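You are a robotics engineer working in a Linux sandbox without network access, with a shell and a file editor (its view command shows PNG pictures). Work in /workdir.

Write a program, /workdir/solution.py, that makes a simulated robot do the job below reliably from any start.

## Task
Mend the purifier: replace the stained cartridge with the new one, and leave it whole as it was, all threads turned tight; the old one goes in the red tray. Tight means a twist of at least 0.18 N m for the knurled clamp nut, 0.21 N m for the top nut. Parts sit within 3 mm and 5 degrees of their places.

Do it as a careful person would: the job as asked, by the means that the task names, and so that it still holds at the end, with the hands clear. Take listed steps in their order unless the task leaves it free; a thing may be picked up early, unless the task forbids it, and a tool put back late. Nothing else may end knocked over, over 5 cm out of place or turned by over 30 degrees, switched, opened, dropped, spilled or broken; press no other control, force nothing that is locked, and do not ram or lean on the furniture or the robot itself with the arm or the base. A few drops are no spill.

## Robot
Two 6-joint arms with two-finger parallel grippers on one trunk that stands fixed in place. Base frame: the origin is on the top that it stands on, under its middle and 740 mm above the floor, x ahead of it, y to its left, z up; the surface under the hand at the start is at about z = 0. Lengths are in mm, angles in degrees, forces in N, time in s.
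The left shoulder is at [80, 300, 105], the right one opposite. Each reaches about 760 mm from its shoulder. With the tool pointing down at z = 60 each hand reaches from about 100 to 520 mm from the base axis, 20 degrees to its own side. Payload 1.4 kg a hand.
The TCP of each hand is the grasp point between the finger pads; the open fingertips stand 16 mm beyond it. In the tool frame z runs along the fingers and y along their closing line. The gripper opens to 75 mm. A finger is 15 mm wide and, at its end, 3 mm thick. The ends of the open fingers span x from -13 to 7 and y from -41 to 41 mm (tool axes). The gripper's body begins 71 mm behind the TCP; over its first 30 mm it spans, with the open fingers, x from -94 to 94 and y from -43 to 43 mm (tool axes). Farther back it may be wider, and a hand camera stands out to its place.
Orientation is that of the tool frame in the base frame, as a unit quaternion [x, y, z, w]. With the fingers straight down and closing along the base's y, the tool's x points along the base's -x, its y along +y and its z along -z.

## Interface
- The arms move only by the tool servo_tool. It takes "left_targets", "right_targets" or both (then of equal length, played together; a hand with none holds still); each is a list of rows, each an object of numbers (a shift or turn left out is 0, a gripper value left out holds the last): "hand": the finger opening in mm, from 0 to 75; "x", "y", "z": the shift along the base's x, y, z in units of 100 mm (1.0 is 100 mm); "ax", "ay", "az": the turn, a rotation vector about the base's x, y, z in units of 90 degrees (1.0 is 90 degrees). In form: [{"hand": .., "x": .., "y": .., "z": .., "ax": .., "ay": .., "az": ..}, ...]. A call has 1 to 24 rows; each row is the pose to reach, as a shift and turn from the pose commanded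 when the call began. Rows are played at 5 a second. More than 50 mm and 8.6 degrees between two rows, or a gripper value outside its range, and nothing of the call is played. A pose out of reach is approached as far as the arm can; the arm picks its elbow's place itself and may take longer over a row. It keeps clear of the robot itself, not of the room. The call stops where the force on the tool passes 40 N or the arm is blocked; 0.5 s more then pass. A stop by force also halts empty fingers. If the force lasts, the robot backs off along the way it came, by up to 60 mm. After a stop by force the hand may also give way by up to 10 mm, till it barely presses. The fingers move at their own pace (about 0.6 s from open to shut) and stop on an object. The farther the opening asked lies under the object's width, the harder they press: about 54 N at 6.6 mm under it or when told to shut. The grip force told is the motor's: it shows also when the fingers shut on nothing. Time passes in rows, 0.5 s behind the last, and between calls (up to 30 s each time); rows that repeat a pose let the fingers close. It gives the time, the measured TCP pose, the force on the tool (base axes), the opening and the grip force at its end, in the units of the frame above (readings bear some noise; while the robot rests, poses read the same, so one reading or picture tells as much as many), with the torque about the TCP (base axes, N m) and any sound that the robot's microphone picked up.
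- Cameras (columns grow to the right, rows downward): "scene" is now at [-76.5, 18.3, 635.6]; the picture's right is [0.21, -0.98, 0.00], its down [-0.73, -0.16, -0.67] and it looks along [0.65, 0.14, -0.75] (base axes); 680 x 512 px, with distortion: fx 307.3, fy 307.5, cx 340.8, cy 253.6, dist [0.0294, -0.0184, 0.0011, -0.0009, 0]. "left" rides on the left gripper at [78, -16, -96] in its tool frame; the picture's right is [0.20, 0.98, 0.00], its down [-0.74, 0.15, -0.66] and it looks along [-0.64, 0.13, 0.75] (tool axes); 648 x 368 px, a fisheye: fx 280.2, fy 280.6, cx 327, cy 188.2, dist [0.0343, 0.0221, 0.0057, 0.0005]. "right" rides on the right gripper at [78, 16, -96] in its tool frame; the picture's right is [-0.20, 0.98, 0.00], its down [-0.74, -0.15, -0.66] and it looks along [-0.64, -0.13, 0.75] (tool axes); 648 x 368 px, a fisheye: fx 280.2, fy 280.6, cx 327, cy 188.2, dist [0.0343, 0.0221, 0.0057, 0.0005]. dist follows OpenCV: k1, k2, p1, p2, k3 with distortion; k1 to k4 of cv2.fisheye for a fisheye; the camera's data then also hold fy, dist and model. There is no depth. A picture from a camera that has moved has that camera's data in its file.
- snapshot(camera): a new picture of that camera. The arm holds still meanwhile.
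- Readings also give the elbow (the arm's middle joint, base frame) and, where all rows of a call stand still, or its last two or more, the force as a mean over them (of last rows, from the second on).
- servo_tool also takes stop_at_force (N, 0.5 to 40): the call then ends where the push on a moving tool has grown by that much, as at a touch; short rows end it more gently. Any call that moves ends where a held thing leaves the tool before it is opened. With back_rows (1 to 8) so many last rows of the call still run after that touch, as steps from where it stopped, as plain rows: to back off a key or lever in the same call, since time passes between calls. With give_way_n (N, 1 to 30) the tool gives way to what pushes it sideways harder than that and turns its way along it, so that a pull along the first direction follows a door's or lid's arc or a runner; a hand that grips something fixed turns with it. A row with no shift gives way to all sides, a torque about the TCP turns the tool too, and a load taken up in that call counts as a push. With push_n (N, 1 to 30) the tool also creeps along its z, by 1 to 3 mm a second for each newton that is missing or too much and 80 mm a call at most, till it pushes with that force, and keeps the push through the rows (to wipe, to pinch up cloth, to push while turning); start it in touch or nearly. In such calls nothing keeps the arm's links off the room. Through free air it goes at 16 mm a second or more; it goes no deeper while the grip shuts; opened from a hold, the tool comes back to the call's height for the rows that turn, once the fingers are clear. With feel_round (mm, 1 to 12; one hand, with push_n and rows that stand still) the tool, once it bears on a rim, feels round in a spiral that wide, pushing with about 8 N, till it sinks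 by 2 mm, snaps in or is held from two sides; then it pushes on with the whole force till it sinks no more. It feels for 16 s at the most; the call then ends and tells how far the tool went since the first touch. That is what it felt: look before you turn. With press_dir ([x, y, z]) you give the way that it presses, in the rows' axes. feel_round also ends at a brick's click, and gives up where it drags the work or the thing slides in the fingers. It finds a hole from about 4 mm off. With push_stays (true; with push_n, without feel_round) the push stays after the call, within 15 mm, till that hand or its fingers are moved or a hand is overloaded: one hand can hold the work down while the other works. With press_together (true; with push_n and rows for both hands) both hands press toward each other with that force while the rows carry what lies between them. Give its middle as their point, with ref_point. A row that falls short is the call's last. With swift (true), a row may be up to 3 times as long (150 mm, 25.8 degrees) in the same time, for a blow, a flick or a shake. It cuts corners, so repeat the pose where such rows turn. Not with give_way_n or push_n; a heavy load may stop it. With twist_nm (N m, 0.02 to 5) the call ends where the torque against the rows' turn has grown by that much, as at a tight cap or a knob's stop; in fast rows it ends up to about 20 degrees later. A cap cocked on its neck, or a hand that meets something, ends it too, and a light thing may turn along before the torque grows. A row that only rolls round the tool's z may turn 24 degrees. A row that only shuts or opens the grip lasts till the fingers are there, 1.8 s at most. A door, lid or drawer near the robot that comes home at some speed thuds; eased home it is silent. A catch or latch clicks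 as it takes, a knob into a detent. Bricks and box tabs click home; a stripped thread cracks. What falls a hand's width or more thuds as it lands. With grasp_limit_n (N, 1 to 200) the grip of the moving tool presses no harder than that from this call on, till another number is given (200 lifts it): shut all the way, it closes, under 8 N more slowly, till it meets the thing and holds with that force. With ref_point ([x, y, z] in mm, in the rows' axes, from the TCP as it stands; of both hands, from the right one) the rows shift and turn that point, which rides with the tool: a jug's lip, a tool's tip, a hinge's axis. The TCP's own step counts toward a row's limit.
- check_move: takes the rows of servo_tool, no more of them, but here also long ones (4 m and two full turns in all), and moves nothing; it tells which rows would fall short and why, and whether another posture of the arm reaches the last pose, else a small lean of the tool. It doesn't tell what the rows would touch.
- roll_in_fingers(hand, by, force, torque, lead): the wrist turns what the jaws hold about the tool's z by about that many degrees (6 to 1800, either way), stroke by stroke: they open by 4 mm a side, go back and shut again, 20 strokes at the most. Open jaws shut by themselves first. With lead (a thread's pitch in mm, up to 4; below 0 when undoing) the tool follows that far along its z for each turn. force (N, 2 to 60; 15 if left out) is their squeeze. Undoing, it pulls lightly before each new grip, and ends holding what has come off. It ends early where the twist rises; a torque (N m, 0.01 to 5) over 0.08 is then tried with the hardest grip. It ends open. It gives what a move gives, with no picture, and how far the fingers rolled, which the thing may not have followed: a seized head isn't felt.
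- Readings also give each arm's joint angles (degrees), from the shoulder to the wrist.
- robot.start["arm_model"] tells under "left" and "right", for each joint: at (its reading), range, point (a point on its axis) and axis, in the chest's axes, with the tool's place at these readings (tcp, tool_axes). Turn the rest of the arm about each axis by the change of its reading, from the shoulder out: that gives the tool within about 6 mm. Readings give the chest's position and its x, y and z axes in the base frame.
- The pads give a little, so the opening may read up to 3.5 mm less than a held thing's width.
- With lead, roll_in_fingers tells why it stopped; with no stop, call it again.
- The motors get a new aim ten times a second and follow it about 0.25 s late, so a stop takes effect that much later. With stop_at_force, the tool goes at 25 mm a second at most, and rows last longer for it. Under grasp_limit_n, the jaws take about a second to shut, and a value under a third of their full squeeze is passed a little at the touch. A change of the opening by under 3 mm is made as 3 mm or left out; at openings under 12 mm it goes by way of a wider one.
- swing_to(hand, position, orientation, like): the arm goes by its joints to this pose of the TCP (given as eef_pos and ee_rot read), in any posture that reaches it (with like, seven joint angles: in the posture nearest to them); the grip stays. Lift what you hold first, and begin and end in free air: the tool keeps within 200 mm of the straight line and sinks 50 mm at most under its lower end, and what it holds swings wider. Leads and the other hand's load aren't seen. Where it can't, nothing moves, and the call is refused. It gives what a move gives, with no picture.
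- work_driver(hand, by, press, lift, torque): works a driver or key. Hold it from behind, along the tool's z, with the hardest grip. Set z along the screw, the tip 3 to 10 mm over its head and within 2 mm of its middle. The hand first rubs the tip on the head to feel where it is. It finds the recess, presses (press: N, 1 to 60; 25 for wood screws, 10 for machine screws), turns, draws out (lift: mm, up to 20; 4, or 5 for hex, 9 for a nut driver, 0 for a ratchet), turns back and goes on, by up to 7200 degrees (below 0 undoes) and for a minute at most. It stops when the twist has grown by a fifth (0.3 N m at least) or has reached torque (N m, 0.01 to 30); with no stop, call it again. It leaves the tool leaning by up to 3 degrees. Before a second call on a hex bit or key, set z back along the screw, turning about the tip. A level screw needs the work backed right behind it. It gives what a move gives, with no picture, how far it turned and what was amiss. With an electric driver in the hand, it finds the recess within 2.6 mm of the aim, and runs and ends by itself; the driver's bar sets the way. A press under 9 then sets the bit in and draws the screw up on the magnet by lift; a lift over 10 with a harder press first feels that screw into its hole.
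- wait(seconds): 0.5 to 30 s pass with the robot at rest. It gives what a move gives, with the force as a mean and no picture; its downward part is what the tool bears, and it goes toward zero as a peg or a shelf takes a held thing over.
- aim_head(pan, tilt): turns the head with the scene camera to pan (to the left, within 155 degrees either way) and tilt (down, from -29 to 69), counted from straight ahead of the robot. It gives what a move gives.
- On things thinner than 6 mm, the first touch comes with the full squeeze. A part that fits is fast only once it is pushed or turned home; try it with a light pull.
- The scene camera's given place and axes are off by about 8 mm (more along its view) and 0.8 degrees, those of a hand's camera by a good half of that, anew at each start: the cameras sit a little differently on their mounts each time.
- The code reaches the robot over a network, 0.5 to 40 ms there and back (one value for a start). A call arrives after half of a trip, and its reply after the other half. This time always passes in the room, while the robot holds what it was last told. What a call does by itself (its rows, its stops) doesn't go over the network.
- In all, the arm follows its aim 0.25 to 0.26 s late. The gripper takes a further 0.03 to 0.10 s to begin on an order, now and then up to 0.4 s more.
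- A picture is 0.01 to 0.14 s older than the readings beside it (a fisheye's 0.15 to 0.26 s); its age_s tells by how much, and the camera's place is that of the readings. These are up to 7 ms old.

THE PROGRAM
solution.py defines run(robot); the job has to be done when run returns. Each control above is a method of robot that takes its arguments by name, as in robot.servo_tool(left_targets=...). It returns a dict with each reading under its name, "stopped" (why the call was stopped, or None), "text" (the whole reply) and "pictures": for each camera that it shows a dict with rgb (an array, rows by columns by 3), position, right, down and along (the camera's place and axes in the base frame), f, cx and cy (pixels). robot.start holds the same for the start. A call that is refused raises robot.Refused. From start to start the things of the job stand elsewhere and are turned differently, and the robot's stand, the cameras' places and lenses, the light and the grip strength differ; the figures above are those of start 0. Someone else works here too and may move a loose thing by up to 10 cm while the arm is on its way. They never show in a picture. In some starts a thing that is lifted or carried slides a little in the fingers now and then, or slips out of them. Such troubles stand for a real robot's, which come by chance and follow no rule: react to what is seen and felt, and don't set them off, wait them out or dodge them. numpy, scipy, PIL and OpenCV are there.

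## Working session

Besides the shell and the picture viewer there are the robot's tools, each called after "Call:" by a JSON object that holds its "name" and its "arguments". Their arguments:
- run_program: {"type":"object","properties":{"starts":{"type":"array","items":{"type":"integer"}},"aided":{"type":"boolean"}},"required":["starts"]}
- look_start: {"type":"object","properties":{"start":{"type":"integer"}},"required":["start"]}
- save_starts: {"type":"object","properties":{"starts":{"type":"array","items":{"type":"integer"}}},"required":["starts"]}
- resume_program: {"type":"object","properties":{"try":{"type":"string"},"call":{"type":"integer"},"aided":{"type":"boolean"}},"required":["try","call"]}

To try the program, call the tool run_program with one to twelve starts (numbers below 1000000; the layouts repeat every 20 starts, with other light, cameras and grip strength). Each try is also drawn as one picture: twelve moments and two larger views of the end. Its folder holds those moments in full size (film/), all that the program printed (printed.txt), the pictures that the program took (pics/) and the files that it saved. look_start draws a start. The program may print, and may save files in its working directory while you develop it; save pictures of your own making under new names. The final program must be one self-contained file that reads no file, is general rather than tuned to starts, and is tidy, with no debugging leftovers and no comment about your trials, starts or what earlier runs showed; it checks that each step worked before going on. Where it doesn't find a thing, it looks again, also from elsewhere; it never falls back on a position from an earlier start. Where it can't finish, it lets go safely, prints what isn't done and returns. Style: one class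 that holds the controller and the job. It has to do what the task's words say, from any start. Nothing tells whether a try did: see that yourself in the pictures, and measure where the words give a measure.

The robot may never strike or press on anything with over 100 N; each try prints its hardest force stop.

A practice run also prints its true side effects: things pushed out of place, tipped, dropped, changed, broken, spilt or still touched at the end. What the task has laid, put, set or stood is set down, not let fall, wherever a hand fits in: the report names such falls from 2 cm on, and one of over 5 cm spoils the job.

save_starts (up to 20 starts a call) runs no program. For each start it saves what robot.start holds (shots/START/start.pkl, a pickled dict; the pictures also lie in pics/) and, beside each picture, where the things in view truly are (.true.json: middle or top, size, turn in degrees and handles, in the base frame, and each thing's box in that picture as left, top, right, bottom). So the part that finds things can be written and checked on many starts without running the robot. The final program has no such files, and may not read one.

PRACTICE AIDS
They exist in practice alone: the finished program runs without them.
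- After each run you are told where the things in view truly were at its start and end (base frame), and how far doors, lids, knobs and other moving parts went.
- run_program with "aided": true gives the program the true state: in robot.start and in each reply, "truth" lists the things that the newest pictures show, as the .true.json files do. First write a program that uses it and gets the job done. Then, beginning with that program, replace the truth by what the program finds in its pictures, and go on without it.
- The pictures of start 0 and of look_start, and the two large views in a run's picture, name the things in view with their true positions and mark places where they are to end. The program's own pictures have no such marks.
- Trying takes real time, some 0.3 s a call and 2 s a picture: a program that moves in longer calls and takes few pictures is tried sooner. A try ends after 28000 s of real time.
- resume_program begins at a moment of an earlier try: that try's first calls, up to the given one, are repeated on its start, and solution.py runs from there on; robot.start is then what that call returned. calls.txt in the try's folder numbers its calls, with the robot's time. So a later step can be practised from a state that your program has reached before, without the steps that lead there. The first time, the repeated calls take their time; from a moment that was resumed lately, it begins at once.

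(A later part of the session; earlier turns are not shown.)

```bash
cd /workdir; cat src/f_class.py
```

```text
# ---------------------------------------------------------------- the job

class Mender:
    """Drives the robot through the job. A step that goes wrong raises RuntimeError and is tried again."""

    def __init__(self, robot):
        self.robot, self.reading = robot, dict(robot.start)
        self.setbacks = (RuntimeError, np.linalg.LinAlgError, robot.Refused)
        self.arms = {hand: make_arm(robot.start, hand) for hand in HANDS}
        self.aims = {hand: self.read_pose(hand) for hand in HANDS}
        self.purifier = self.tray = self.board = self.leaflet = self.held = self.dropped = self.retried = None
        self.drift, self.spout_ends = np.zeros((3, 3)), list(SPOUTS)
        self.stack, self.above_seat = ["old cartridge", *ORDER[1:]], 0.0
        self.loose, self.fitted, self.tumbled, self.upside_down = {}, [], [], None
        self.missed, self.failed = [], []
        self.spots, self.margins = np.zeros((0, 3)), np.zeros(0)
        self.surveyed, self.mapped, self.confirmed, self.repeats = False, False, False, 0

    # ------------------------------------------------------------ moving

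    def call(self, control, **arguments):
        reply = getattr(self.robot, control)(**arguments)
        self.reading.update(reply)
        for hand, arm in self.arms.items():
            track_joints(arm, np.array(self.reading[hand + "_joint angles"])[JOINTS])
        return reply

    def read_pose(self, hand):
        result = pose(self.reading[hand + "_eef_pos"])
        result[:3, :3] = Rotation.from_quat(self.reading[hand + "_ee_rot"]).as_matrix()
        return result

    def opening(self, hand):
        return self.reading[hand + "_gripper_width"]

    def load_of(self, hand):
        return self.held if self.held and self.held.hand == hand else None

    def tool(self, hand):
        """Where the hand truly is, as far as known."""
        arm, read = self.arms[hand], self.read_pose(hand)
        return nudged(read, true_tool(arm, arm.joints).error, read[:3, 3])

    def play(self, hand, targets, openings=None, touching=False, **options):
        """Pass through these true poses, one a row; openings maps rows to finger openings. Tells what stopped it.

        A hand that is touching something is off its aim, so its rows count from the aim, not the reading."""
        arm, joints = self.arms[hand], self.arms[hand].joints
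        aims = []
        for target in targets:
            joints = solve_joints(arm, target, joints, margin=-3)
            if joints is None:
                raise RuntimeError(f"the {hand} hand can't reach")
            aims.append(nudged(target, -true_tool(arm, joints).error, target[:3, 3]))
        origin = self.aims[hand] if touching else self.read_pose(hand)
        for first in range(0, len(aims), 24):
            rows = []
            for index, aim in enumerate(aims[first:first + 24], first):
                change = np.r_[(aim[:3, 3] - origin[:3, 3]) / 100, turn_of(aim @ inv(origin)) / 90]
                rows.append(dict(zip(("x", "y", "z", "ax", "ay", "az"), change.tolist())))
                if openings and index in openings:
                    rows[-1]["hand"] = float(openings[index])
            reply = self.call("servo_tool", **{hand + "_targets": rows}, **options)
            short = "out of reach" in reply["text"] and norm(self.read_pose(hand)[:3, 3] - aim[:3, 3]) > 14
            stop = reply["stopped"] or ("it fell short" if short else "")
            origin = self.aims[hand] = self.read_pose(hand) if stop else aim
            self.check_hold(hand, stop)
            if stop:
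                return stop
        return ""

    def check_hold(self, hand, stop):
        held = self.load_of(hand)
        if held and ("left the tool" in stop or self.opening(hand) < PARTS[held.name].width - 5):
            self.held, self.dropped = None, Record(name=held.name, hand=hand, pose=self.tool(hand) @ held.grip)
            raise RuntimeError(f"the {held.name} slipped out of the fingers")

    def slide(self, hand, target, step=25.0, **options):
        """Go straight to the target by so many mm a row."""
        return self.play(hand, [*steps_between(self.tool(hand), target, step, 6), target], **options)

    def lift(self, hand, height):
        """Go straight up by this much, or as far as the arm reaches."""
        arm, tool = self.arms[hand], self.tool(hand)
        while height > 0 and solve_joints(arm, lifted(tool, height), arm.joints, margin=-1) is None:
            height -= 4
        return self.slide(hand, lifted(tool, max(height, 0)), 12)

    def settle(self, hand, target, tolerance=0.6):
        """Go straight to the target through free air, and make up for the arm's sag."""
        for _ in range(3):
            miss = inv(target) @ self.tool(hand)
            if norm(miss[:3, 3]) < tolerance and norm(turn_of(miss)) < tolerance:
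                break
            if self.slide(hand, target):
                raise RuntimeError(f"the {hand} hand was stopped")

    def trim(self, hand, axes=1):
        """Let the free hand's later aims make up for half of its present miss along and about these axes."""
        aim, read = self.aims[hand], self.read_pose(hand)
        miss = np.r_[read[:3, 3] - aim[:3, 3], turn_of(read @ inv(aim))]
        self.aims[hand] = nudged(aim, np.clip(miss, -2, 2) * axes / 2, aim[:3, 3])

    def set_fingers(self, hand, opening, **options):
        self.call("servo_tool", **{hand + "_targets": [{"hand": float(opening)}]}, **options)

    def obstacles(self, hand, ignored=()):
        """What this hand must keep clear of; ignored may name loose parts, the "stack" and the "tray".

        Before an empty hand goes to a part, the other one makes way."""
        makes_way = ignored and not self.load_of(hand)
        other = self.lookout(OTHER[hand]) if makes_way else self.tool(OTHER[hand])
        things = [(np.eye(4), MAST), (other, OTHER_HAND), (pose(self.arms[hand].base), ARM_BASE)]
        things += [(placed, PARTS[name].solids) for name, placed in self.loose.items() if name not in ignored]
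        if self.purifier is not None:
            radius = max((PARTS[name].radius for name in self.stack), default=0)
            top = max((PARTS[name].seat + PARTS[name].height for name in self.stack), default=30) + self.above_seat
            tower = [] if "stack" in ignored else [cylinder(radius + 1, 0, top, None), cylinder(6, 0, ROD_TIP, None)]
            things.append((self.purifier, [FOOT, *(SPOUTS[end] for end in self.spout_ends), *tower]))
        if self.tray is not None and "tray" not in ignored:
            things.append((self.tray, TRAY_WALLS))
        if self.board is not None:
            things.append((self.board, BOARD))
        if self.leaflet is not None:
            things.append((self.leaflet, BEHIND_LEAFLET))
        return things

    def room(self, hand, tools, opening, ignored=(), load=None):
        """For each pose, the gap between the hand with its load and the things round it."""
        tips, rest = hand_spheres(self.arms[hand], opening)
        spheres = np.vstack([tips, rest])
        if load:
            points = moved(load.grip, np.vstack([solid.core[::6] for solid in PARTS[load.name].solids]))
            spheres = np.vstack([spheres, np.c_[points, np.zeros(len(points))]])
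        above_table = [3 * (headroom(tool, rest) - 6) for tool in tools]
        return np.minimum(clearances(tools, spheres, self.obstacles(hand, ignored)), above_table)

    def waypoints(self, hand, tool, joints, height, draw_in):
        """Joint angles that rise from this pose toward the height, and then perhaps draw the hand in."""
        arm, points = self.arms[hand], [joints]
        for rise in np.arange(20, height - tool[2, 3] + 20, 20):
            higher = solve_joints(arm, lifted(tool, rise), points[-1])
            if higher is None:
                break
            points = [joints, higher]
        if draw_in:
            outward = tool[:3, 3] * [1, 1, 0] - arm.base
            place = arm.base + unit(outward) * np.clip(norm(outward), 260, 330) + height * UP
            points.append(solve_joints(arm, hand_pose(place, bearing(outward), 38)))
        return [point for point in points if point is not None]

    def leave_rod(self, hand):
        """If the fingers or their load are round the rod, lift them straight off it."""
        for slack in (6, 6, 6, 9 if self.load_of(hand) else 25):
            tool = self.tool(hand)
            if self.purifier is None or norm(tool[:2, 3] - self.purifier[:2, 3]) > 35:
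                return
            lowest = self.underside() if self.load_of(hand) else tool[2, 3] - 18
            rise = self.purifier_top() + 10 - lowest
            if rise < slack:
                return
            if self.lift(hand, rise):
                break
        raise RuntimeError(f"the {hand} hand is caught on the rod")

    def purifier_top(self):
        return 152 + self.above_seat if "top nut" in self.stack else ROD_TIP

    def travel(self, hand, goal, opening=None):
        """Go to the goal by the lowest route that keeps clear of everything."""
        self.leave_rod(hand)
        arm, start = self.arms[hand], self.tool(hand)
        end = solve_joints(arm, goal, margin=0)
        if end is None:
            raise RuntimeError(f"the {hand} hand can't reach")
        load, routes = self.load_of(hand), []
        for height, draw_in in ROUTES[2 * (self.repeats % 3):]:
            route = self.waypoints(hand, start, arm.joints, height, draw_in)
            route += self.waypoints(hand, goal, end, height, draw_in)[::-1]
            tools = [start] + [tool for a, b in zip(route, route[1:]) for tool in joint_steps(arm, a, b, 15, 8)]
            gaps = self.room(hand, tools, max(opening or 0, self.opening(hand)), load=load)
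            way = np.r_[0, np.cumsum([norm(b[:3, 3] - a[:3, 3]) for a, b in zip(tools, tools[1:])])]
            wanted = np.minimum(28, np.minimum(gaps[0] + 0.15 * way, gaps[-1] + 0.15 * (way[-1] - way)))
            routes.append((np.min(gaps - wanted), route))
            if routes[-1][0] > -2:
                break
        _, route = max(routes, key=lambda option: option[0])
        tools = [tool for a, b in zip(route, route[1:]) for tool in joint_steps(arm, a, b, 25 if load else 40, 7.5)]
        if self.play(hand, [*tools, goal], None if opening is None else {0: opening}):
            raise RuntimeError(f"the {hand} hand was stopped on its way")
        self.settle(hand, goal, 3.0)
        if norm(self.tool(hand)[:3, 3] - goal[:3, 3]) > 8:
            raise RuntimeError(f"the {hand} hand fell short")

    def lookout(self, hand, azimuth=10.0, turn=0.0, reach=215.0):
        """A pose above everything from which the hand's camera overlooks the table."""
        arm = self.arms[hand]
        place = moved(pose(arm.base, [0, 0, arm.side * azimuth]), [reach, 0, 190])
        return hand_pose(place, arm.side * (azimuth + turn), 16 + (reach - 215) / 15)

    def rest(self, hand, azimuth=10.0):
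        if norm(self.tool(hand)[:3, 3] - self.lookout(hand, azimuth)[:3, 3]) > 30:
            self.travel(hand, self.lookout(hand, azimuth), None if self.load_of(hand) else 75)

    # ------------------------------------------------------------ seeing

    def look(self, camera):
        picture = self.call("snapshot", camera=camera)["pictures"][camera]
        if camera == "scene":
            return make_view(picture, given_pose(picture))
        tool = self.tool(camera)
        return make_view(picture, tool @ self.arms[camera].mount, tool, self.opening(camera))

    def calibrate(self, hand):
        """Find how the camera sits on the hand from where the fingers show in its picture."""
        arm, fits = self.arms[hand], []
        for opening in (75, 45, 60):
            self.set_fingers(hand, opening)
            view = self.look(hand)
            edges = finger_edges(view)
            prior = spread([2.5, 2.5, 6], 0.3, view.pose)
            fit = fit_edges(view, lambda *_: edges, view.tool, prior, view.pose[:3, 3], (24, 12, 12, 8, 5, 3, 2, 2))
            if fit.support > 0.7:
                fits.append(inv(fit.pose) @ view.pose)
        if not fits:
            raise RuntimeError(f"the {hand} camera doesn't show the fingers")
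        change = np.mean([np.r_[fit[:3, 3] - arm.mount[:3, 3], turn_of(fit @ inv(arm.mount))] for fit in fits], 0)
        arm.mount = nudged(arm.mount, change, arm.mount[:3, 3])

    def purifier_solids(self):
        """The solids of the purifier as it stands; a topmost part that is off its seat is left out."""
        names = self.stack[:-1] if self.above_seat else self.stack
        if "housing" in self.stack:
            return FRAME[:2] + FRAME[4:] + [solid for name in names[3:] for solid in seated(name)]
        return FRAME + [solid for name in names for solid in seated(name)]

    def screens(self, view, ignored=()):
        """The known things that may hide others in this view."""
        things = [(placed, PARTS[name].solids) for name, placed in self.loose.items() if name not in ignored]
        if self.purifier is not None and "stack" not in ignored:
            things.append((self.purifier, self.purifier_solids()))
        if self.above_seat and self.stack[-1] not in ignored:
            things.append((lifted(self.purifier, self.above_seat), seated(self.stack[-1])))
        if self.held and self.held.name not in ignored:
            things.append((self.tool(self.held.hand) @ self.held.grip, PARTS[self.held.name].solids))
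        return things

    def notice_spin(self, view, screens):
        """If the foot's outline fits well only with the purifier turned about its rod, it has been spun."""
        screens, prior = [*screens, (self.purifier, self.purifier_solids()[1:])], spread([5, 5, 2], [0.5, 0.5, 7])
        for spin in (0, 20, 40, 60, -20, -40):
            start = self.purifier @ pose(turn=[0, 0, spin])
            fit = fit_body(view, [FOOT], start, prior, screens, reaches=(12, 12, 8, 4, 2, 2))
            if fit.support > 0.7 and fit.count > 40 and norm(turn_of(inv(self.purifier) @ fit.pose)) > 7:
                self.purifier = pose(self.purifier[:3, 3], [0, 0, bearing(fit.pose[:3, 0])])
                self.drift = self.drift + SHOVE / 10
            if fit.support > 0.7:
                return

    def sight_purifier(self, hand, view):
        """Correct the arm's error, the view's pose and the purifier's drift by where the purifier shows.

        Gives the number of edge points that agree, or 0 if it isn't made out, even some way off its place."""
        arm, foot = self.arms[hand], self.purifier[:3, 3]
        arm.doubt[-6:-3, -6:-3] += BACKLASH ** 2 * np.eye(3)
        slopes, drifts = true_tool(arm, arm.joints).slopes, np.eye(6)[:, [0, 1, 5]]
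        drifts[:3, 2] = np.radians(np.cross(UP, view.tool[:3, 3] - foot))
        screens = [screen for screen in self.screens(view, ["stack"])
                   if norm(screen[0][:2, 3] - view.pose[:2, 3]) < norm(foot[:2] - view.pose[:2, 3]) + 60]
        self.notice_spin(view, screens)
        for drift, support, count in ((self.drift, 0.5, 50), (self.drift + SHOVE, 0.65, 90)):
            prior = slopes @ arm.doubt @ slopes.T + drifts @ drift @ drifts.T
            reach = 60 if np.trace(prior[:3, :3]) > 40 else 16
            fit = fit_body(view, self.purifier_solids(), self.purifier, prior, screens, view.tool[:3, 3],
                           (reach, 12, 8, 5, 3, 2, 2))
            if fit.support >= support and fit.count >= (25 if fit.support > 0.7 and reach < 20 else count):
                break
        else:
            return 0
        correction, arm.doubt = share_of(fit, prior, -slopes, arm.doubt)
        (x, y, yaw), self.drift = share_of(fit, prior, drifts, drift)
        arm.error += correction
        self.purifier = nudged(self.purifier, np.array([x, y, 0, 0, 0, yaw]), foot)
        view.tool = self.tool(hand)
        view.pose = view.tool @ arm.mount
        return fit.count

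    def spot_on_rod(self, name, view):
        """Whether the view shows the part on top of the others on the rod; notes how far above its seat."""
        size, cover = PARTS[name], cover_map(view, self.screens(view, ["stack", name]))
        seat, found = self.purifier @ pose((size.seat + size.height / 2) * UP), []
        for height in (0, *np.subtract(size.ledges, size.seat)):
            fit = fit_body(view, size.solids, lifted(seat, height), spread([1, 1, 3], 1), [(self.purifier, FRAME)])
            likeness = resemblance(view, size.solids, fit.pose, cover)
            found.append((fit.support * (0.3 + 0.7 * likeness), fit.pose[2, 3] - seat[2, 3]))
        score, height = max(found)
        if score > 0.3:
            self.above_seat = height if size.lead or abs(height) > 2 else 0.0
        return score > 0.3

    def measure_grip(self, view):
        """Find how the held part now sits in the fingers: it may have slid down or swung."""
        held, pivot = self.held, moved(view.tool, GRIP_POINT)

        def fitted(slid, swing, doubt, reach):
            start = nudged(view.tool @ held.grip, np.r_[-slid * UP, swing * view.tool[:3, 1]], pivot)
            prior = spread([4, 1, 4], [1, doubt, 1], view.tool)
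            return fit_body(view, PARTS[held.name].solids, start, prior, (), pivot, (reach, 6, 6, 4, 3, 2, 2))

        best = fitted(0, 0, 1.5, 6)
        needed = 1.25 * best.count
        for swing, slid in product((0, -14, 14, -28, 28), (0, 7, 14, 21, -7)):
            if best.support > 0.8:
                break
            fit = fitted(slid, swing, 6 if swing else 2.5, 12)
            if fit.support > 0.62 and fit.count > needed:
                best, needed = fit, fit.count
        if best.support > 0.4:
            held.grip = inv(view.tool) @ pose(HELD_DEPTH * unit(best.pose[:3, 3] - view.pose[:3, 3])) @ best.pose
        return best.support

    def over_table(self, point):
        """Whether a thing could be here: not off the table, in the robot or behind the leaflet."""
        point = point * [1, 1, 0]
        posts = [np.zeros(3), *(arm.base for arm in self.arms.values())]
        if not (-120 < point[0] < 660 and abs(point[1]) < 700) or norm(posts - point, axis=1).min() < 55:
            return False
        return self.leaflet is None or BEHIND_LEAFLET[0].distance(moved(inv(self.leaflet), point)) > -10

    def off_foot(self, point):
        """How far the point is beside the purifier's foot; negative if it is over it."""
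        return FOOT.distance(moved(inv(self.purifier), [*point[:2], 11]))

    def floors(self, name=None):
        """What things may rest on: the table; for a part also the foot, and for a small one the stack."""
        floors = [Record(height=2, bears=self.over_table)]
        if name:
            floors.append(Record(height=23, bears=lambda point: self.off_foot(point) < 5))
        if name and self.stack and PARTS[name].height < 20:
            top = PARTS[self.stack[-1]]
            floors.append(Record(height=top.seat + top.height + 3,
                                 bears=lambda point: norm(point[:2] - self.purifier[:2, 3]) < top.radius + 5))
        return floors

    def part_fits(self, name, view):
        """The poses that a loose part may have in this view, each with its score."""
        size, last = PARTS[name], self.loose.get(name)
        fits = find_body(view, size.solids, stances_of(name), self.floors(name), self.screens(view, [name]), last, True)
        for fit in fits:
            reversed_ends = last is not None and fit.pose[:3, 2] @ last[:3, 2] < 0
            fit.pose = at_rest(fit.pose @ pose(turn=[180 * reversed_ends, 0, 0]), abs(fit.pose[2, 2]) > 0.1)
            if last is not None and norm(fit.pose[:3, 3] - last[:3, 3]) < 12 and tilt_of(inv(last) @ fit.pose) < 45:
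                fit.score += 0.15
            elif size.height < 2 * size.radius and tilt_of(fit.pose) > 45:
                fit.score *= 0.8
        fits = [fit for fit in fits if fit.support > 0.55 and fit.score > 0.45 or fit.count > 80 and fit.score > 0.62]
        return [fit for fit in fits if not any(
            rival.support > fit.support + 0.1 and norm(rival.pose[:3, 3] - fit.pose[:3, 3]) < 25 for rival in fits)]

    def spot_part(self, name, view, least=0.0):
        """Look for a loose part in this view and note where it is; least is the lowest score that counts."""
        fits = [fit for fit in self.part_fits(name, view) if fit.score > least]
        if fits:
            self.loose[name] = max(fits, key=lambda fit: fit.score).pose
        return bool(fits)

    def find_flat(self, solids, view, last=None):
        """The pose of a thing that stands flat on the table, or None."""
        fits = find_body(view, solids, FLAT_STANCES, self.floors(), self.screens(view), last)
        if not fits or fits[0].score < 0.55:
            return None
        return pose(fits[0].pose[:3, 3] * [1, 1, 0], [0, 0, bearing(fits[0].pose[:3, 0])])

    def spot_tray(self, view):
        found = self.find_flat(TRAY, view, self.tray)
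        self.tray = self.tray if found is None else found
        return found is not None

    def spot_purifier(self, view):
        solids = [solid for name in self.stack[3:] for solid in seated(name)][::-1] + [FOOT]
        if "top nut" not in self.stack:
            solids = self.purifier_solids()
        fits = find_body(view, solids, FLAT_STANCES, self.floors())
        if not fits or fits[0].score < 0.55:
            return False
        self.purifier = pose(fits[0].pose[:3, 3] * [1, 1, 0], [0, 0, bearing(fits[0].pose[:3, 0])])
        self.spout_ends = list(SPOUTS)
        return True

    def spot_spout(self, view):
        """If one of the two corners of the foot shows plain, the spout is on the other one."""
        for end in SPOUTS:
            patch = moved(self.purifier, SPOUT_FOOT * [end, end, 1])
            grey = sampled(view.image, pixels(view, patch)).mean(1)
            if unhidden(view, patch, self.screens(view)).all() and grey.std() < 0.045 * grey.mean():
                self.spout_ends = [-end]

    def viewpoints(self):
        """Views of the table from one place after another."""
        free = [hand for hand in HANDS if not self.load_of(hand)]
        for hand in free:
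            self.rest(hand)
        yield from (self.look(camera) for camera in ("scene", *free))
        for pan in (25, -25, 0):
            self.call("aim_head", pan=pan, tilt=52)
            yield self.look("scene")
        for azimuth, turn in ((-25, 0), (-50, -30), (-30, 45), (35, 15), (10, -60)):
            for hand in free:
                lookout = self.lookout(hand, azimuth, turn)
                if solve_joints(self.arms[hand], lookout) is None:
                    continue
                self.travel(hand, lookout, 75)
                view = self.look(hand)
                if self.purifier is not None:
                    self.sight_purifier(hand, view)
                yield view
                self.rest(hand)

    def seek(self, name, spot):
        if not any(spot(view) for view in self.viewpoints()):
            raise RuntimeError(f"the {name} is nowhere to be seen")

    def misses_at(self, placed):
        return sum(norm(placed[:2, 3] - place[:2]) < 30 for place in self.missed)

    def seek_part(self, name):
        """Look for a part all over the table, with less trust in the places where it has been missed."""
        found = []
        for view in self.viewpoints():
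            found += [(fit.score - 0.2 * self.misses_at(fit.pose), fit.pose) for fit in self.part_fits(name, view)]
            if any(score > 0.6 for score, _ in found):
                break
        if not found:
            raise RuntimeError(f"the {name} is nowhere to be seen")
        self.loose[name] = max(found, key=lambda option: option[0])[1]

    def seek_purifier(self, hand):
        """Look for the purifier when it isn't made out. If it hasn't moved, the next try may do without that sight."""
        before = self.purifier
        self.seek("purifier", self.spot_purifier)
        self.drift = SHOVE
        self.face_purifier(hand)
        self.confirmed = norm(self.purifier[:3, 3] - before[:3, 3]) < 12
        raise RuntimeError("the purifier was not made out where it was expected")

    def map_table(self):
        """Look over the table from above: where the things are, and the spots where it is bare."""
        for hand in HANDS:
            self.rest(hand)
        self.call("aim_head", pan=0, tilt=52)
        view = self.look("scene")
        if (leaflet := find_leaflet(view)) is not None:
            self.leaflet = leaflet
        for name in self.loose if self.surveyed else ["new cartridge"]:
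            self.spot_part(name, view, 0.6)
        if (board := self.find_flat(BOARD, view, self.board)) is not None:
            self.board = board
        self.spot_tray(view)
        grid = np.stack([*np.mgrid[60:561:10, -540:541:10], np.zeros((51, 109))], -1)
        bare = cv2.medianBlur(bare_table(view, grid)[0].astype(np.uint8), 3)
        margins = 10 * cv2.distanceTransform(np.pad(bare, 1), cv2.DIST_L2, 5)[1:-1:2, 1:-1:2]
        self.spots, self.margins, self.mapped = grid[::2, ::2].reshape(-1, 3), margins.ravel(), True

    def survey(self):
        """Calibrate the hands and find the things of the job."""
        self.call("aim_head", pan=0, tilt=52)
        for hand in HANDS:
            if self.tool(hand)[2, 3] < 150:
                self.slide(hand, pose([-70, 0, 25]) @ self.tool(hand), 35)
            self.travel(hand, self.lookout(hand))
            self.calibrate(hand)
        self.seek("purifier", self.spot_purifier)
        self.map_table()
        if self.tray is None:
            self.seek("red tray", self.spot_tray)
        if "new cartridge" not in self.loose:
            self.seek_part("new cartridge")
        for hand in HANDS:
            self.face_purifier(hand)
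            self.rest(hand)
        self.surveyed = True

    def face_purifier(self, hand):
        """Take this hand's bearings on the purifier from a safe distance."""
        arm = self.arms[hand]
        toward = self.purifier[:3, 3] - arm.base
        for turn, back in ((0, 110), (20, 110), (-20, 60)):
            reach = np.clip(norm(toward) - back, 215, 330)
            self.travel(hand, self.lookout(hand, arm.side * bearing(toward), turn, reach))
            view = self.look(hand)
            if self.sight_purifier(hand, view):
                return self.spot_spout(view)
        raise RuntimeError(f"the {hand} camera doesn't make out the purifier")
```

```bash
cd /workdir; cat src/g_handle.py
```

```text
    # ------------------------------------------------------------ planning

    def on_rod(self, name):
        """A place: where the part's middle is, how far it is lifted from there, and what it may be near."""
        size = PARTS[name]
        return Record(middle=self.purifier[:3, 3] + (size.seat + size.height / 2) * UP,
                      rise=ROD_TIP + 14 - size.seat, ignored=["stack", name], turning=size.lead > 0)

    def on_table(self, name, middle):
        return Record(middle=middle, rise=PARTS[name].grip + 32, ignored=[name], turning=False)

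    def in_tray(self, name):
        return Record(middle=self.tray[:3, 3] + (TRAY_FLOOR + PARTS[name].height / 2) * UP,
                      rise=55, ignored=["tray", name], turning=False)

    def swing(self, hand, name, grip, middle, heading):
        """The headings between which the hand can turn a nut here."""
        arm, ends = self.arms[hand], []
        for sense in (-1, 1):
            joints, reached = None, heading
            for trial in heading + sense * np.arange(0, 81, 8):
                tool = holding_upright(grip, middle + 10 * UP, trial)
                joints = solve_joints(arm, tool, joints, margin=4)
                if joints is None or self.room(hand, [lifted(tool, -10)], 45, ["stack", name])[0] < 10:
                    break
                reached = trial
            ends.append(reached)
        return ends

    def has_failed(self, hand, tool):
        """Whether the hand has lately been kept from getting to about this pose."""
        return any(plan.hand == hand and norm(plan.tool[:3, 3] - tool[:3, 3]) < 25
                   and norm(turn_of(inv(plan.tool) @ tool)) < 40 for plan in self.failed)

    def plan_place(self, hand, name, grip, place):
        """The best heading for having the part upright at the place: the tool's pose and a cost, or None."""
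        arm, best = self.arms[hand], None
        outward = place.middle * [1, 1, 0] - arm.base
        favoured = bearing(outward) + (0, 40, -40)[self.repeats % 3]
        for offset in sorted(range(-165, 181, 15), key=abs) if norm(outward) < 620 else []:
            if best and best.cost < abs(offset) / 10:
                break
            tool = holding_upright(grip, place.middle, favoured + offset)
            if moved(tool, [0, 0, 100])[:2] @ unit(outward)[:2] < tool[:2, 3] @ unit(outward)[:2] - 45:
                continue
            joints = solve_joints(arm, tool, margin=4)
            if joints is None or self.has_failed(hand, tool):
                continue
            if solve_joints(arm, lifted(tool, place.rise), joints) is None:
                continue
            tools = [lifted(tool, rise) for rise in np.linspace(0, place.rise, 4)]
            gap = self.room(hand, tools, wide_for(name), place.ignored).min()
            cost = abs(offset) / 10 + max(0, 30 - gap) ** 2 / 40
            if gap > 3 and (not best or cost < best.cost):
                best = Record(hand=hand, grip=grip, tool=tool, cost=cost)
        if best:
            best.cost += max(0, norm(outward) - 330) / 25
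        if best and place.turning:
            first, last = self.swing(hand, name, grip, place.middle, heading_of(best.tool))
            best.cost += 2000 / (last - first + 1) - 12
        return best

    def plan_carry(self, name, *places, pitches=(20, 26, 32, 38, 44, 14)):
        """The hand, grip and tool pose at the first place that suit all the places best, or None."""
        options = []
        for hand in HANDS:
            for pitch in pitches:
                plans, cost = [], abs(pitch - pitches[0]) / 3
                for place in places:
                    if all(plans) and all(cost < option[0] for option in options):
                        plans.append(self.plan_place(hand, name, grip_of(name, pitch), place))
                        cost += plans[-1].cost if plans[-1] else np.inf
                if len(plans) == len(places) and all(plans):
                    options.append((cost, plans[0]))
        return min(options, key=lambda option: option[0])[1] if options else None

    def grip_cost(self, hand, name, tool, opening, least=3):
        """What speaks against lowering the tool to here, at a loose part; infinite if it can't be done."""
        arm = self.arms[hand]
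        joints = solve_joints(arm, tool, margin=4)
        if joints is None or self.has_failed(hand, tool) or solve_joints(arm, lifted(tool, 70), joints) is None:
            return np.inf
        gap = self.room(hand, [lifted(tool, rise) for rise in (0, 25, 50)], opening, [name]).min()
        strain = np.abs(joints[4:] - [90, 0]).sum() / 30 + max(0, norm(tool[:2, 3] - arm.base[:2]) - 420) / 8
        return max(0, 30 - gap) ** 2 / 40 + strain if gap > least else np.inf

    def crowding(self, hand, name, spots):
        """How cramped each spot of the table is for the part, how awkward for the hand, and the gap round it."""
        gaps = clearances([pose(spot + 15 * UP) for spot in spots], np.zeros((1, 4)), self.obstacles(hand, [name]))
        awkward = np.maximum(0, np.abs(norm(spots - self.arms[hand].base, axis=1) - 310) - 40) / 8
        return np.maximum(0, 100 + PARTS[name].radius - gaps) / 6, awkward, gaps

    def plan_parking(self, hand, name, grip, fetcher, lying):
        """A bare spot of the table for the part, clear of everything and handy for the hand that fetches it."""
        size, spots, grip = PARTS[name], self.spots, stand_in(self.arms[hand], name, grip, lying)
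        cramped, awkward, gaps = self.crowding(hand, name, spots)
        costs = cramped + awkward + (fetcher != hand) * self.crowding(fetcher, name, spots)[1]
        costs += np.maximum(0, 55 - self.margins) / 2 + norm(spots - self.purifier[:3, 3], axis=1) / 70
        usable = np.minimum(gaps - 10, self.margins) > size.radius + 15
        usable &= np.abs(norm(spots - self.arms[hand].base, axis=1) - 340) < 160
        best, least = None, np.inf
        for index in [k for k in np.argsort(costs) if usable[k]][:120]:
            if least < costs[index] + 2:
                break
            place = self.on_table(name, spots[index] + size.height / 2 * UP)
            plan = self.plan_place(hand, name, grip, place)
            if plan and lying:
                near_end = [size.grip - size.height / 2, 0, size.radius + 2]
                later = pose(spots[index], [0, 0, heading_of(plan.tool)]) @ hand_pose(near_end, 0, 38)
                plan.cost += self.grip_cost(hand, name, later, wide_for(name))
            if plan and plan.cost + costs[index] < least:
                least = plan.cost + costs[index]
                best = Record(place=place, tool=plan.tool, cost=least)
        return best

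    def plan_standing(self, name, fetcher, pitches, lying):
        """A grip on a lying part from which a quarter turn about the closing line stands it up, or None.

        With lying, the part is only to be moved to where there is room for that."""
        size, placed, options = PARTS[name], self.loose[name], []
        for hand, turn, pitch in product(HANDS, (180,) if name == self.upside_down else (180, 0), pitches):
            gripped = placed @ pose(turn=[0, turn, 0])
            point = moved(gripped, (size.height / 2 - size.grip) * UP) + 2 * UP
            tool = hand_pose(point, bearing(-pitch * gripped[:3, 2]), pitch)
            grip, cost = inv(tool) @ gripped, self.grip_cost(hand, name, tool, wide_for(name))
            if cost < np.inf and (parking := self.plan_parking(hand, name, grip, fetcher, lying)):
                options.append(Record(hand=hand, grip=grip, tool=tool, lying=lying, cost=cost + parking.cost))
        return min(options, key=lambda option: option.cost, default=None)

    def push_ways(self, name):
        """The ways in which a loose part has room to be pushed; those to the best places first."""
        placed, obstacles = self.loose[name], self.obstacles("left", [name]) + self.obstacles("right", [name])
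        count = 4 if tilt_of(placed) > 45 else 12
        ways = moved(pose(turn=[0, 0, bearing(placed[:3, 2])]), circle(1, 0, count))
        ends = placed[:3, 3] * [1, 1, 0] + PUSH * ways
        costs = np.min([sum(self.crowding(hand, name, ends)[:2]) for hand in HANDS], 0)
        costs += [10 * self.misses_at(pose(end)) for end in ends]
        for way in ways[np.argsort(costs)]:
            path = [pose(length * way) @ placed for length in np.linspace(0, PUSH, 5)]
            gaps = clearances(path, np.pad(skin_of(name), [(0, 0), (0, 1)]), obstacles)
            if gaps.min() > min(gaps[0], 5) - 4:
                yield way

    def plan_push(self, name, least):
        """How the shut fingers can get behind a loose part, as low as may be, and push it; or None."""
        placed, heights = self.loose[name], moved(self.loose[name], skin_of(name))[:, 2]
        levels = np.arange(heights.min() + 11, min(heights.min() + 50, heights.max() + 1), 6)
        for way, height in product(self.push_ways(name), levels):
            options = []
            for hand, heading, pitch in product(HANDS, range(0, 360, 30), (20, 38, 0, -25)):
                tool = hand_pose([*placed[:2, 3], height], heading, pitch)
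                if solve_joints(self.arms[hand], tool) is not None:
                    tool = backed_off(self.arms[hand], tool, way, (placed, PARTS[name].solids))
                    path = [pose(length * way) @ tool for length in (0, PUSH / 2, PUSH + 7)]
                    cost = sum(self.grip_cost(hand, name, step, 0, least) for step in path)
                    options += [Record(hand=hand, tool=tool, way=way, cost=cost)] if cost < np.inf else []
            if options:
                return min(options, key=lambda option: option.cost)
        return None

    # ------------------------------------------------------------ taking and setting down

    def begin(self, plan, rise, opening):
        """Bring the planned hand above its part; the other one makes way."""
        across = plan.tool[1, 3] * self.arms[plan.hand].side < -60
        self.rest(OTHER[plan.hand], 35 if across else 10)
        self.travel(plan.hand, lifted(plan.tool, rise), opening)

    def shut(self, hand, name, grip, rise):
        """Grip the part and tell whether it is held; fingers that miss it are opened and lifted clear."""
        self.set_fingers(hand, 0)
        self.held = Record(name=name, hand=hand, grip=grip)
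        if abs(self.opening(hand) - PARTS[name].width) > 4:
            self.let_go(rise)
        return self.held is not None

    def let_go(self, rise):
        """Open the fingers and lift them clear."""
        hand, name, self.held = self.held.hand, self.held.name, None
        self.set_fingers(hand, wide_for(name))
        self.lift(hand, rise)

    def miss(self, name):
        """The part is not to be had where it was thought to be: look for it again."""
        self.missed.append(self.loose[name][:3, 3])
        self.seek_part(name)

    def check_free(self, name):
        """A part that stands round the rod is not loose: it belongs to the stack."""
        size, placed = PARTS[name], self.loose[name]
        if norm(placed[:2, 3] - self.purifier[:2, 3]) < 9 and tilt_of(placed) < 45:
            self.stack.append(name)
            self.above_seat = max(self.loose.pop(name)[2, 3] - size.height / 2 - size.seat, 0.1)
            raise RuntimeError(f"the {name} is still on the rod")

    def close_in(self, name, plan, opening):
        """Bring the hand down to a loose part, looking on the way. False if it has to be planned anew."""
        hand, planned, rise = plan.hand, self.loose[name], PARTS[name].grip + 32
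        self.begin(plan, rise, opening)
        for height, allowed in ((rise, 30), (0, 7)):
            before, view = self.loose[name], self.look(hand)
            if self.off_foot(before[:3, 3]) < 0:
                self.sight_purifier(hand, view)
            if not self.spot_part(name, view) and height and not self.misses_at(before):
                self.miss(name)
                return False
            self.check_free(name)
            change, target = inv(before) @ self.loose[name], self.loose[name] @ inv(planned) @ plan.tool
            blocked = height and self.room(hand, [target], opening, [name])[0] < -4
            if blocked or norm(change[:3, 3]) > allowed or tilt_of(change) > 15:
                self.lift(hand, rise - height)
                return False
            if height:
                self.settle(hand, lifted(target, height), 2.0)
            self.settle(hand, target, 2.0 if height else 0.8)
        return True

    def approach(self, name, plan, opening):
        """Close in on a loose part; a plan that the hand is kept from following is not made again."""
        try:
            return self.close_in(name, plan, opening)
        except RuntimeError:
            self.failed.append(plan)
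            raise

    def take(self, name, plan):
        """Grip a loose part and lift it. False if it has to be planned anew."""
        hand, rise = plan.hand, PARTS[name].grip + 32
        if not self.approach(name, plan, wide_for(name)):
            return False
        if not self.shut(hand, name, plan.grip, rise):
            self.miss(name)
            return False
        del self.loose[name]
        self.missed, self.failed = [], []
        self.lift(hand, rise)
        self.measure_grip(self.look(hand))
        return True

    def push(self, name):
        """Push a loose part that can't be gripped to where it has more room, and see where it comes to rest."""
        plan = self.plan_push(name, 3) or self.plan_push(name, -2)
        if plan is None:
            self.miss(name)
        elif self.approach(name, plan, 0):
            hand, start = plan.hand, self.tool(plan.hand)
            self.play(hand, [pose(length * plan.way) @ start for length in (*range(4, PUSH + 8, 4), PUSH - 8)])
            self.missed.append(self.loose[name][:3, 3])
            self.loose[name] = pose(PUSH * plan.way) @ self.loose[name]
            self.lift(hand, 70)
            if not self.spot_part(name, self.look(hand)):
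                self.seek_part(name)

    def press_down(self, hand, target, deepest):
        """Sink to the target and on till the hand stops following; how far above the target it bears."""
        for depth in np.arange(2, deepest + 1, 4):
            self.slide(hand, lifted(target, -depth), 4, touching=depth > 2)
            height = self.tool(hand)[2, 3] - target[2, 3]
            if height + depth > 2.5:
                return height
        return -np.inf

    def set_down(self, place, heading, attempt, lying=False):
        """Set the held part on the place, which it is already above, and let go; later attempts feel deeper."""
        hand, name = self.held.hand, self.held.name
        target = holding_upright(stand_in(self.arms[hand], name, self.held.grip, lying), place.middle, heading)
        self.settle(hand, lifted(target, 7), 1.5)
        if not -np.inf < self.press_down(hand, target, 12 + 3 * attempt) < 9 + attempt:
            self.lift(hand, place.rise)
            return False
        self.loose[name] = at_rest(self.tool(hand) @ self.held.grip)
        self.let_go(place.rise)
        return True

    def park(self, fetcher=None, lying=False):
        """Stand or lay the held part on a bare spot of the table."""
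        hand, name = self.held.hand, self.held.name
        for attempt in range(8):
            grip = self.held.grip
            plan = self.plan_parking(hand, name, grip, fetcher or hand, lying)
            plan = plan or self.plan_parking(hand, name, grip, fetcher or hand, lying := not lying)
            if plan is None:
                break
            self.travel(hand, lifted(plan.tool, plan.place.rise))
            view, spot = self.look(hand), plan.place.middle * [1, 1, 0]
            self.measure_grip(view)
            if attempt < 3 and tilt_of(inv(grip) @ self.held.grip) > 6:
                continue
            patch = spot + np.vstack([circle(radius, 0, 24) for radius in (10, 25, 40)])
            bare, seen = bare_table(view, patch, self.screens(view))
            if attempt > 4 or bare.sum() >= 0.85 * seen.sum() - 2:
                if self.set_down(plan.place, heading_of(plan.tool), attempt, lying):
                    return
            self.margins = np.minimum(self.margins, norm(self.spots - spot, axis=1) - 20)
        raise RuntimeError(f"there is no room to set the {name} down")

    def hand_for(self, name, place):
        plan = self.plan_carry(name, place)
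        if plan is None:
            raise RuntimeError(f"no hand can take the {name} to its place")
        return plan.hand

    def astray(self, name):
        """Whether a loose part lies on its side, or stands on or against the purifier."""
        return tilt_of(self.loose[name]) > 45 or self.off_foot(self.loose[name][:3, 3]) < PARTS[name].radius + 5

    def stand_up(self, name, destination):
        """Get a loose part to stand free; one that is upside down is laid down and stood on its other end."""
        for _ in range(10):
            if not self.astray(name) and name != self.upside_down:
                return
            self.check_free(name)
            source, fetcher = self.on_table(name, self.loose[name][:3, 3]), self.hand_for(name, destination)
            lying = tilt_of(self.loose[name]) > 45
            laying = name == self.upside_down and not lying
            if lying:
                plan = self.plan_standing(name, fetcher, (38, 44, -40, -46), False)
                plan = plan or self.plan_standing(name, fetcher, (20, 5, -20), True)
            else:
                plan = self.plan_carry(name, source, pitches=(48, 38, 32) if laying else ANY_PITCH)
            if plan is None:
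                self.push(name)
            elif self.take(name, plan):
                self.upside_down = name if laying else None
                self.park(fetcher, plan.lying if lying else laying)
        raise RuntimeError(f"the {name} could not be stood up")

    def pick_up(self, name, destination):
        """Get a loose part upright into a hand that can take it to the destination."""
        for _ in range(8):
            self.stand_up(name, destination)
            source = self.on_table(name, self.loose[name][:3, 3])
            direct = self.plan_carry(name, source, destination)
            plan = direct or self.plan_carry(name, source, pitches=ANY_PITCH)
            if plan is None:
                self.push(name)
            elif self.take(name, plan):
                if direct:
                    return
                self.park(self.hand_for(name, destination))
        raise RuntimeError(f"the {name} could not be picked up")

    def discard(self):
        """Stand the held part in the red tray, or park it for a hand that can."""
        hand, name = self.held.hand, self.held.name
        for attempt in range(4):
            place = self.in_tray(name)
            plan = self.plan_place(hand, name, self.held.grip, place)
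            if plan is None:
                return self.park(self.hand_for(name, place))
            self.travel(hand, lifted(plan.tool, place.rise))
            view = self.look(hand)
            self.measure_grip(view)
            if not self.spot_tray(view):
                self.seek("red tray", self.spot_tray)
            elif norm(self.in_tray(name).middle - place.middle) < 25:
                if self.set_down(self.in_tray(name), heading_of(plan.tool), attempt):
                    return self.spot_part(name, self.look(hand)) or self.seek_part(name)
        raise RuntimeError(f"the {name} could not be set in the tray")
```

```bash
cd /workdir; cp solution.py dev/final_11.py; md5sum solution.py; grep -nE "print\(|open\(|pickle|imwrite|truth" solution.py
```

```text
21159475e3afb96ef74795b1c21b0486  solution.py
1823:                print(f"The {self.held.name} bears a twist of {np.median(twists[-3:]):.2f} N m.")
1930:                print(f"Setback: {trouble}.")
1942:            print(f"Setback: {trouble}.")
1951:                print(f"The {hand} hand is not clear: {trouble}.")
1955:        print("Not done: " + "; ".join(undone) + "." if undone else "The purifier is mended.")
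```

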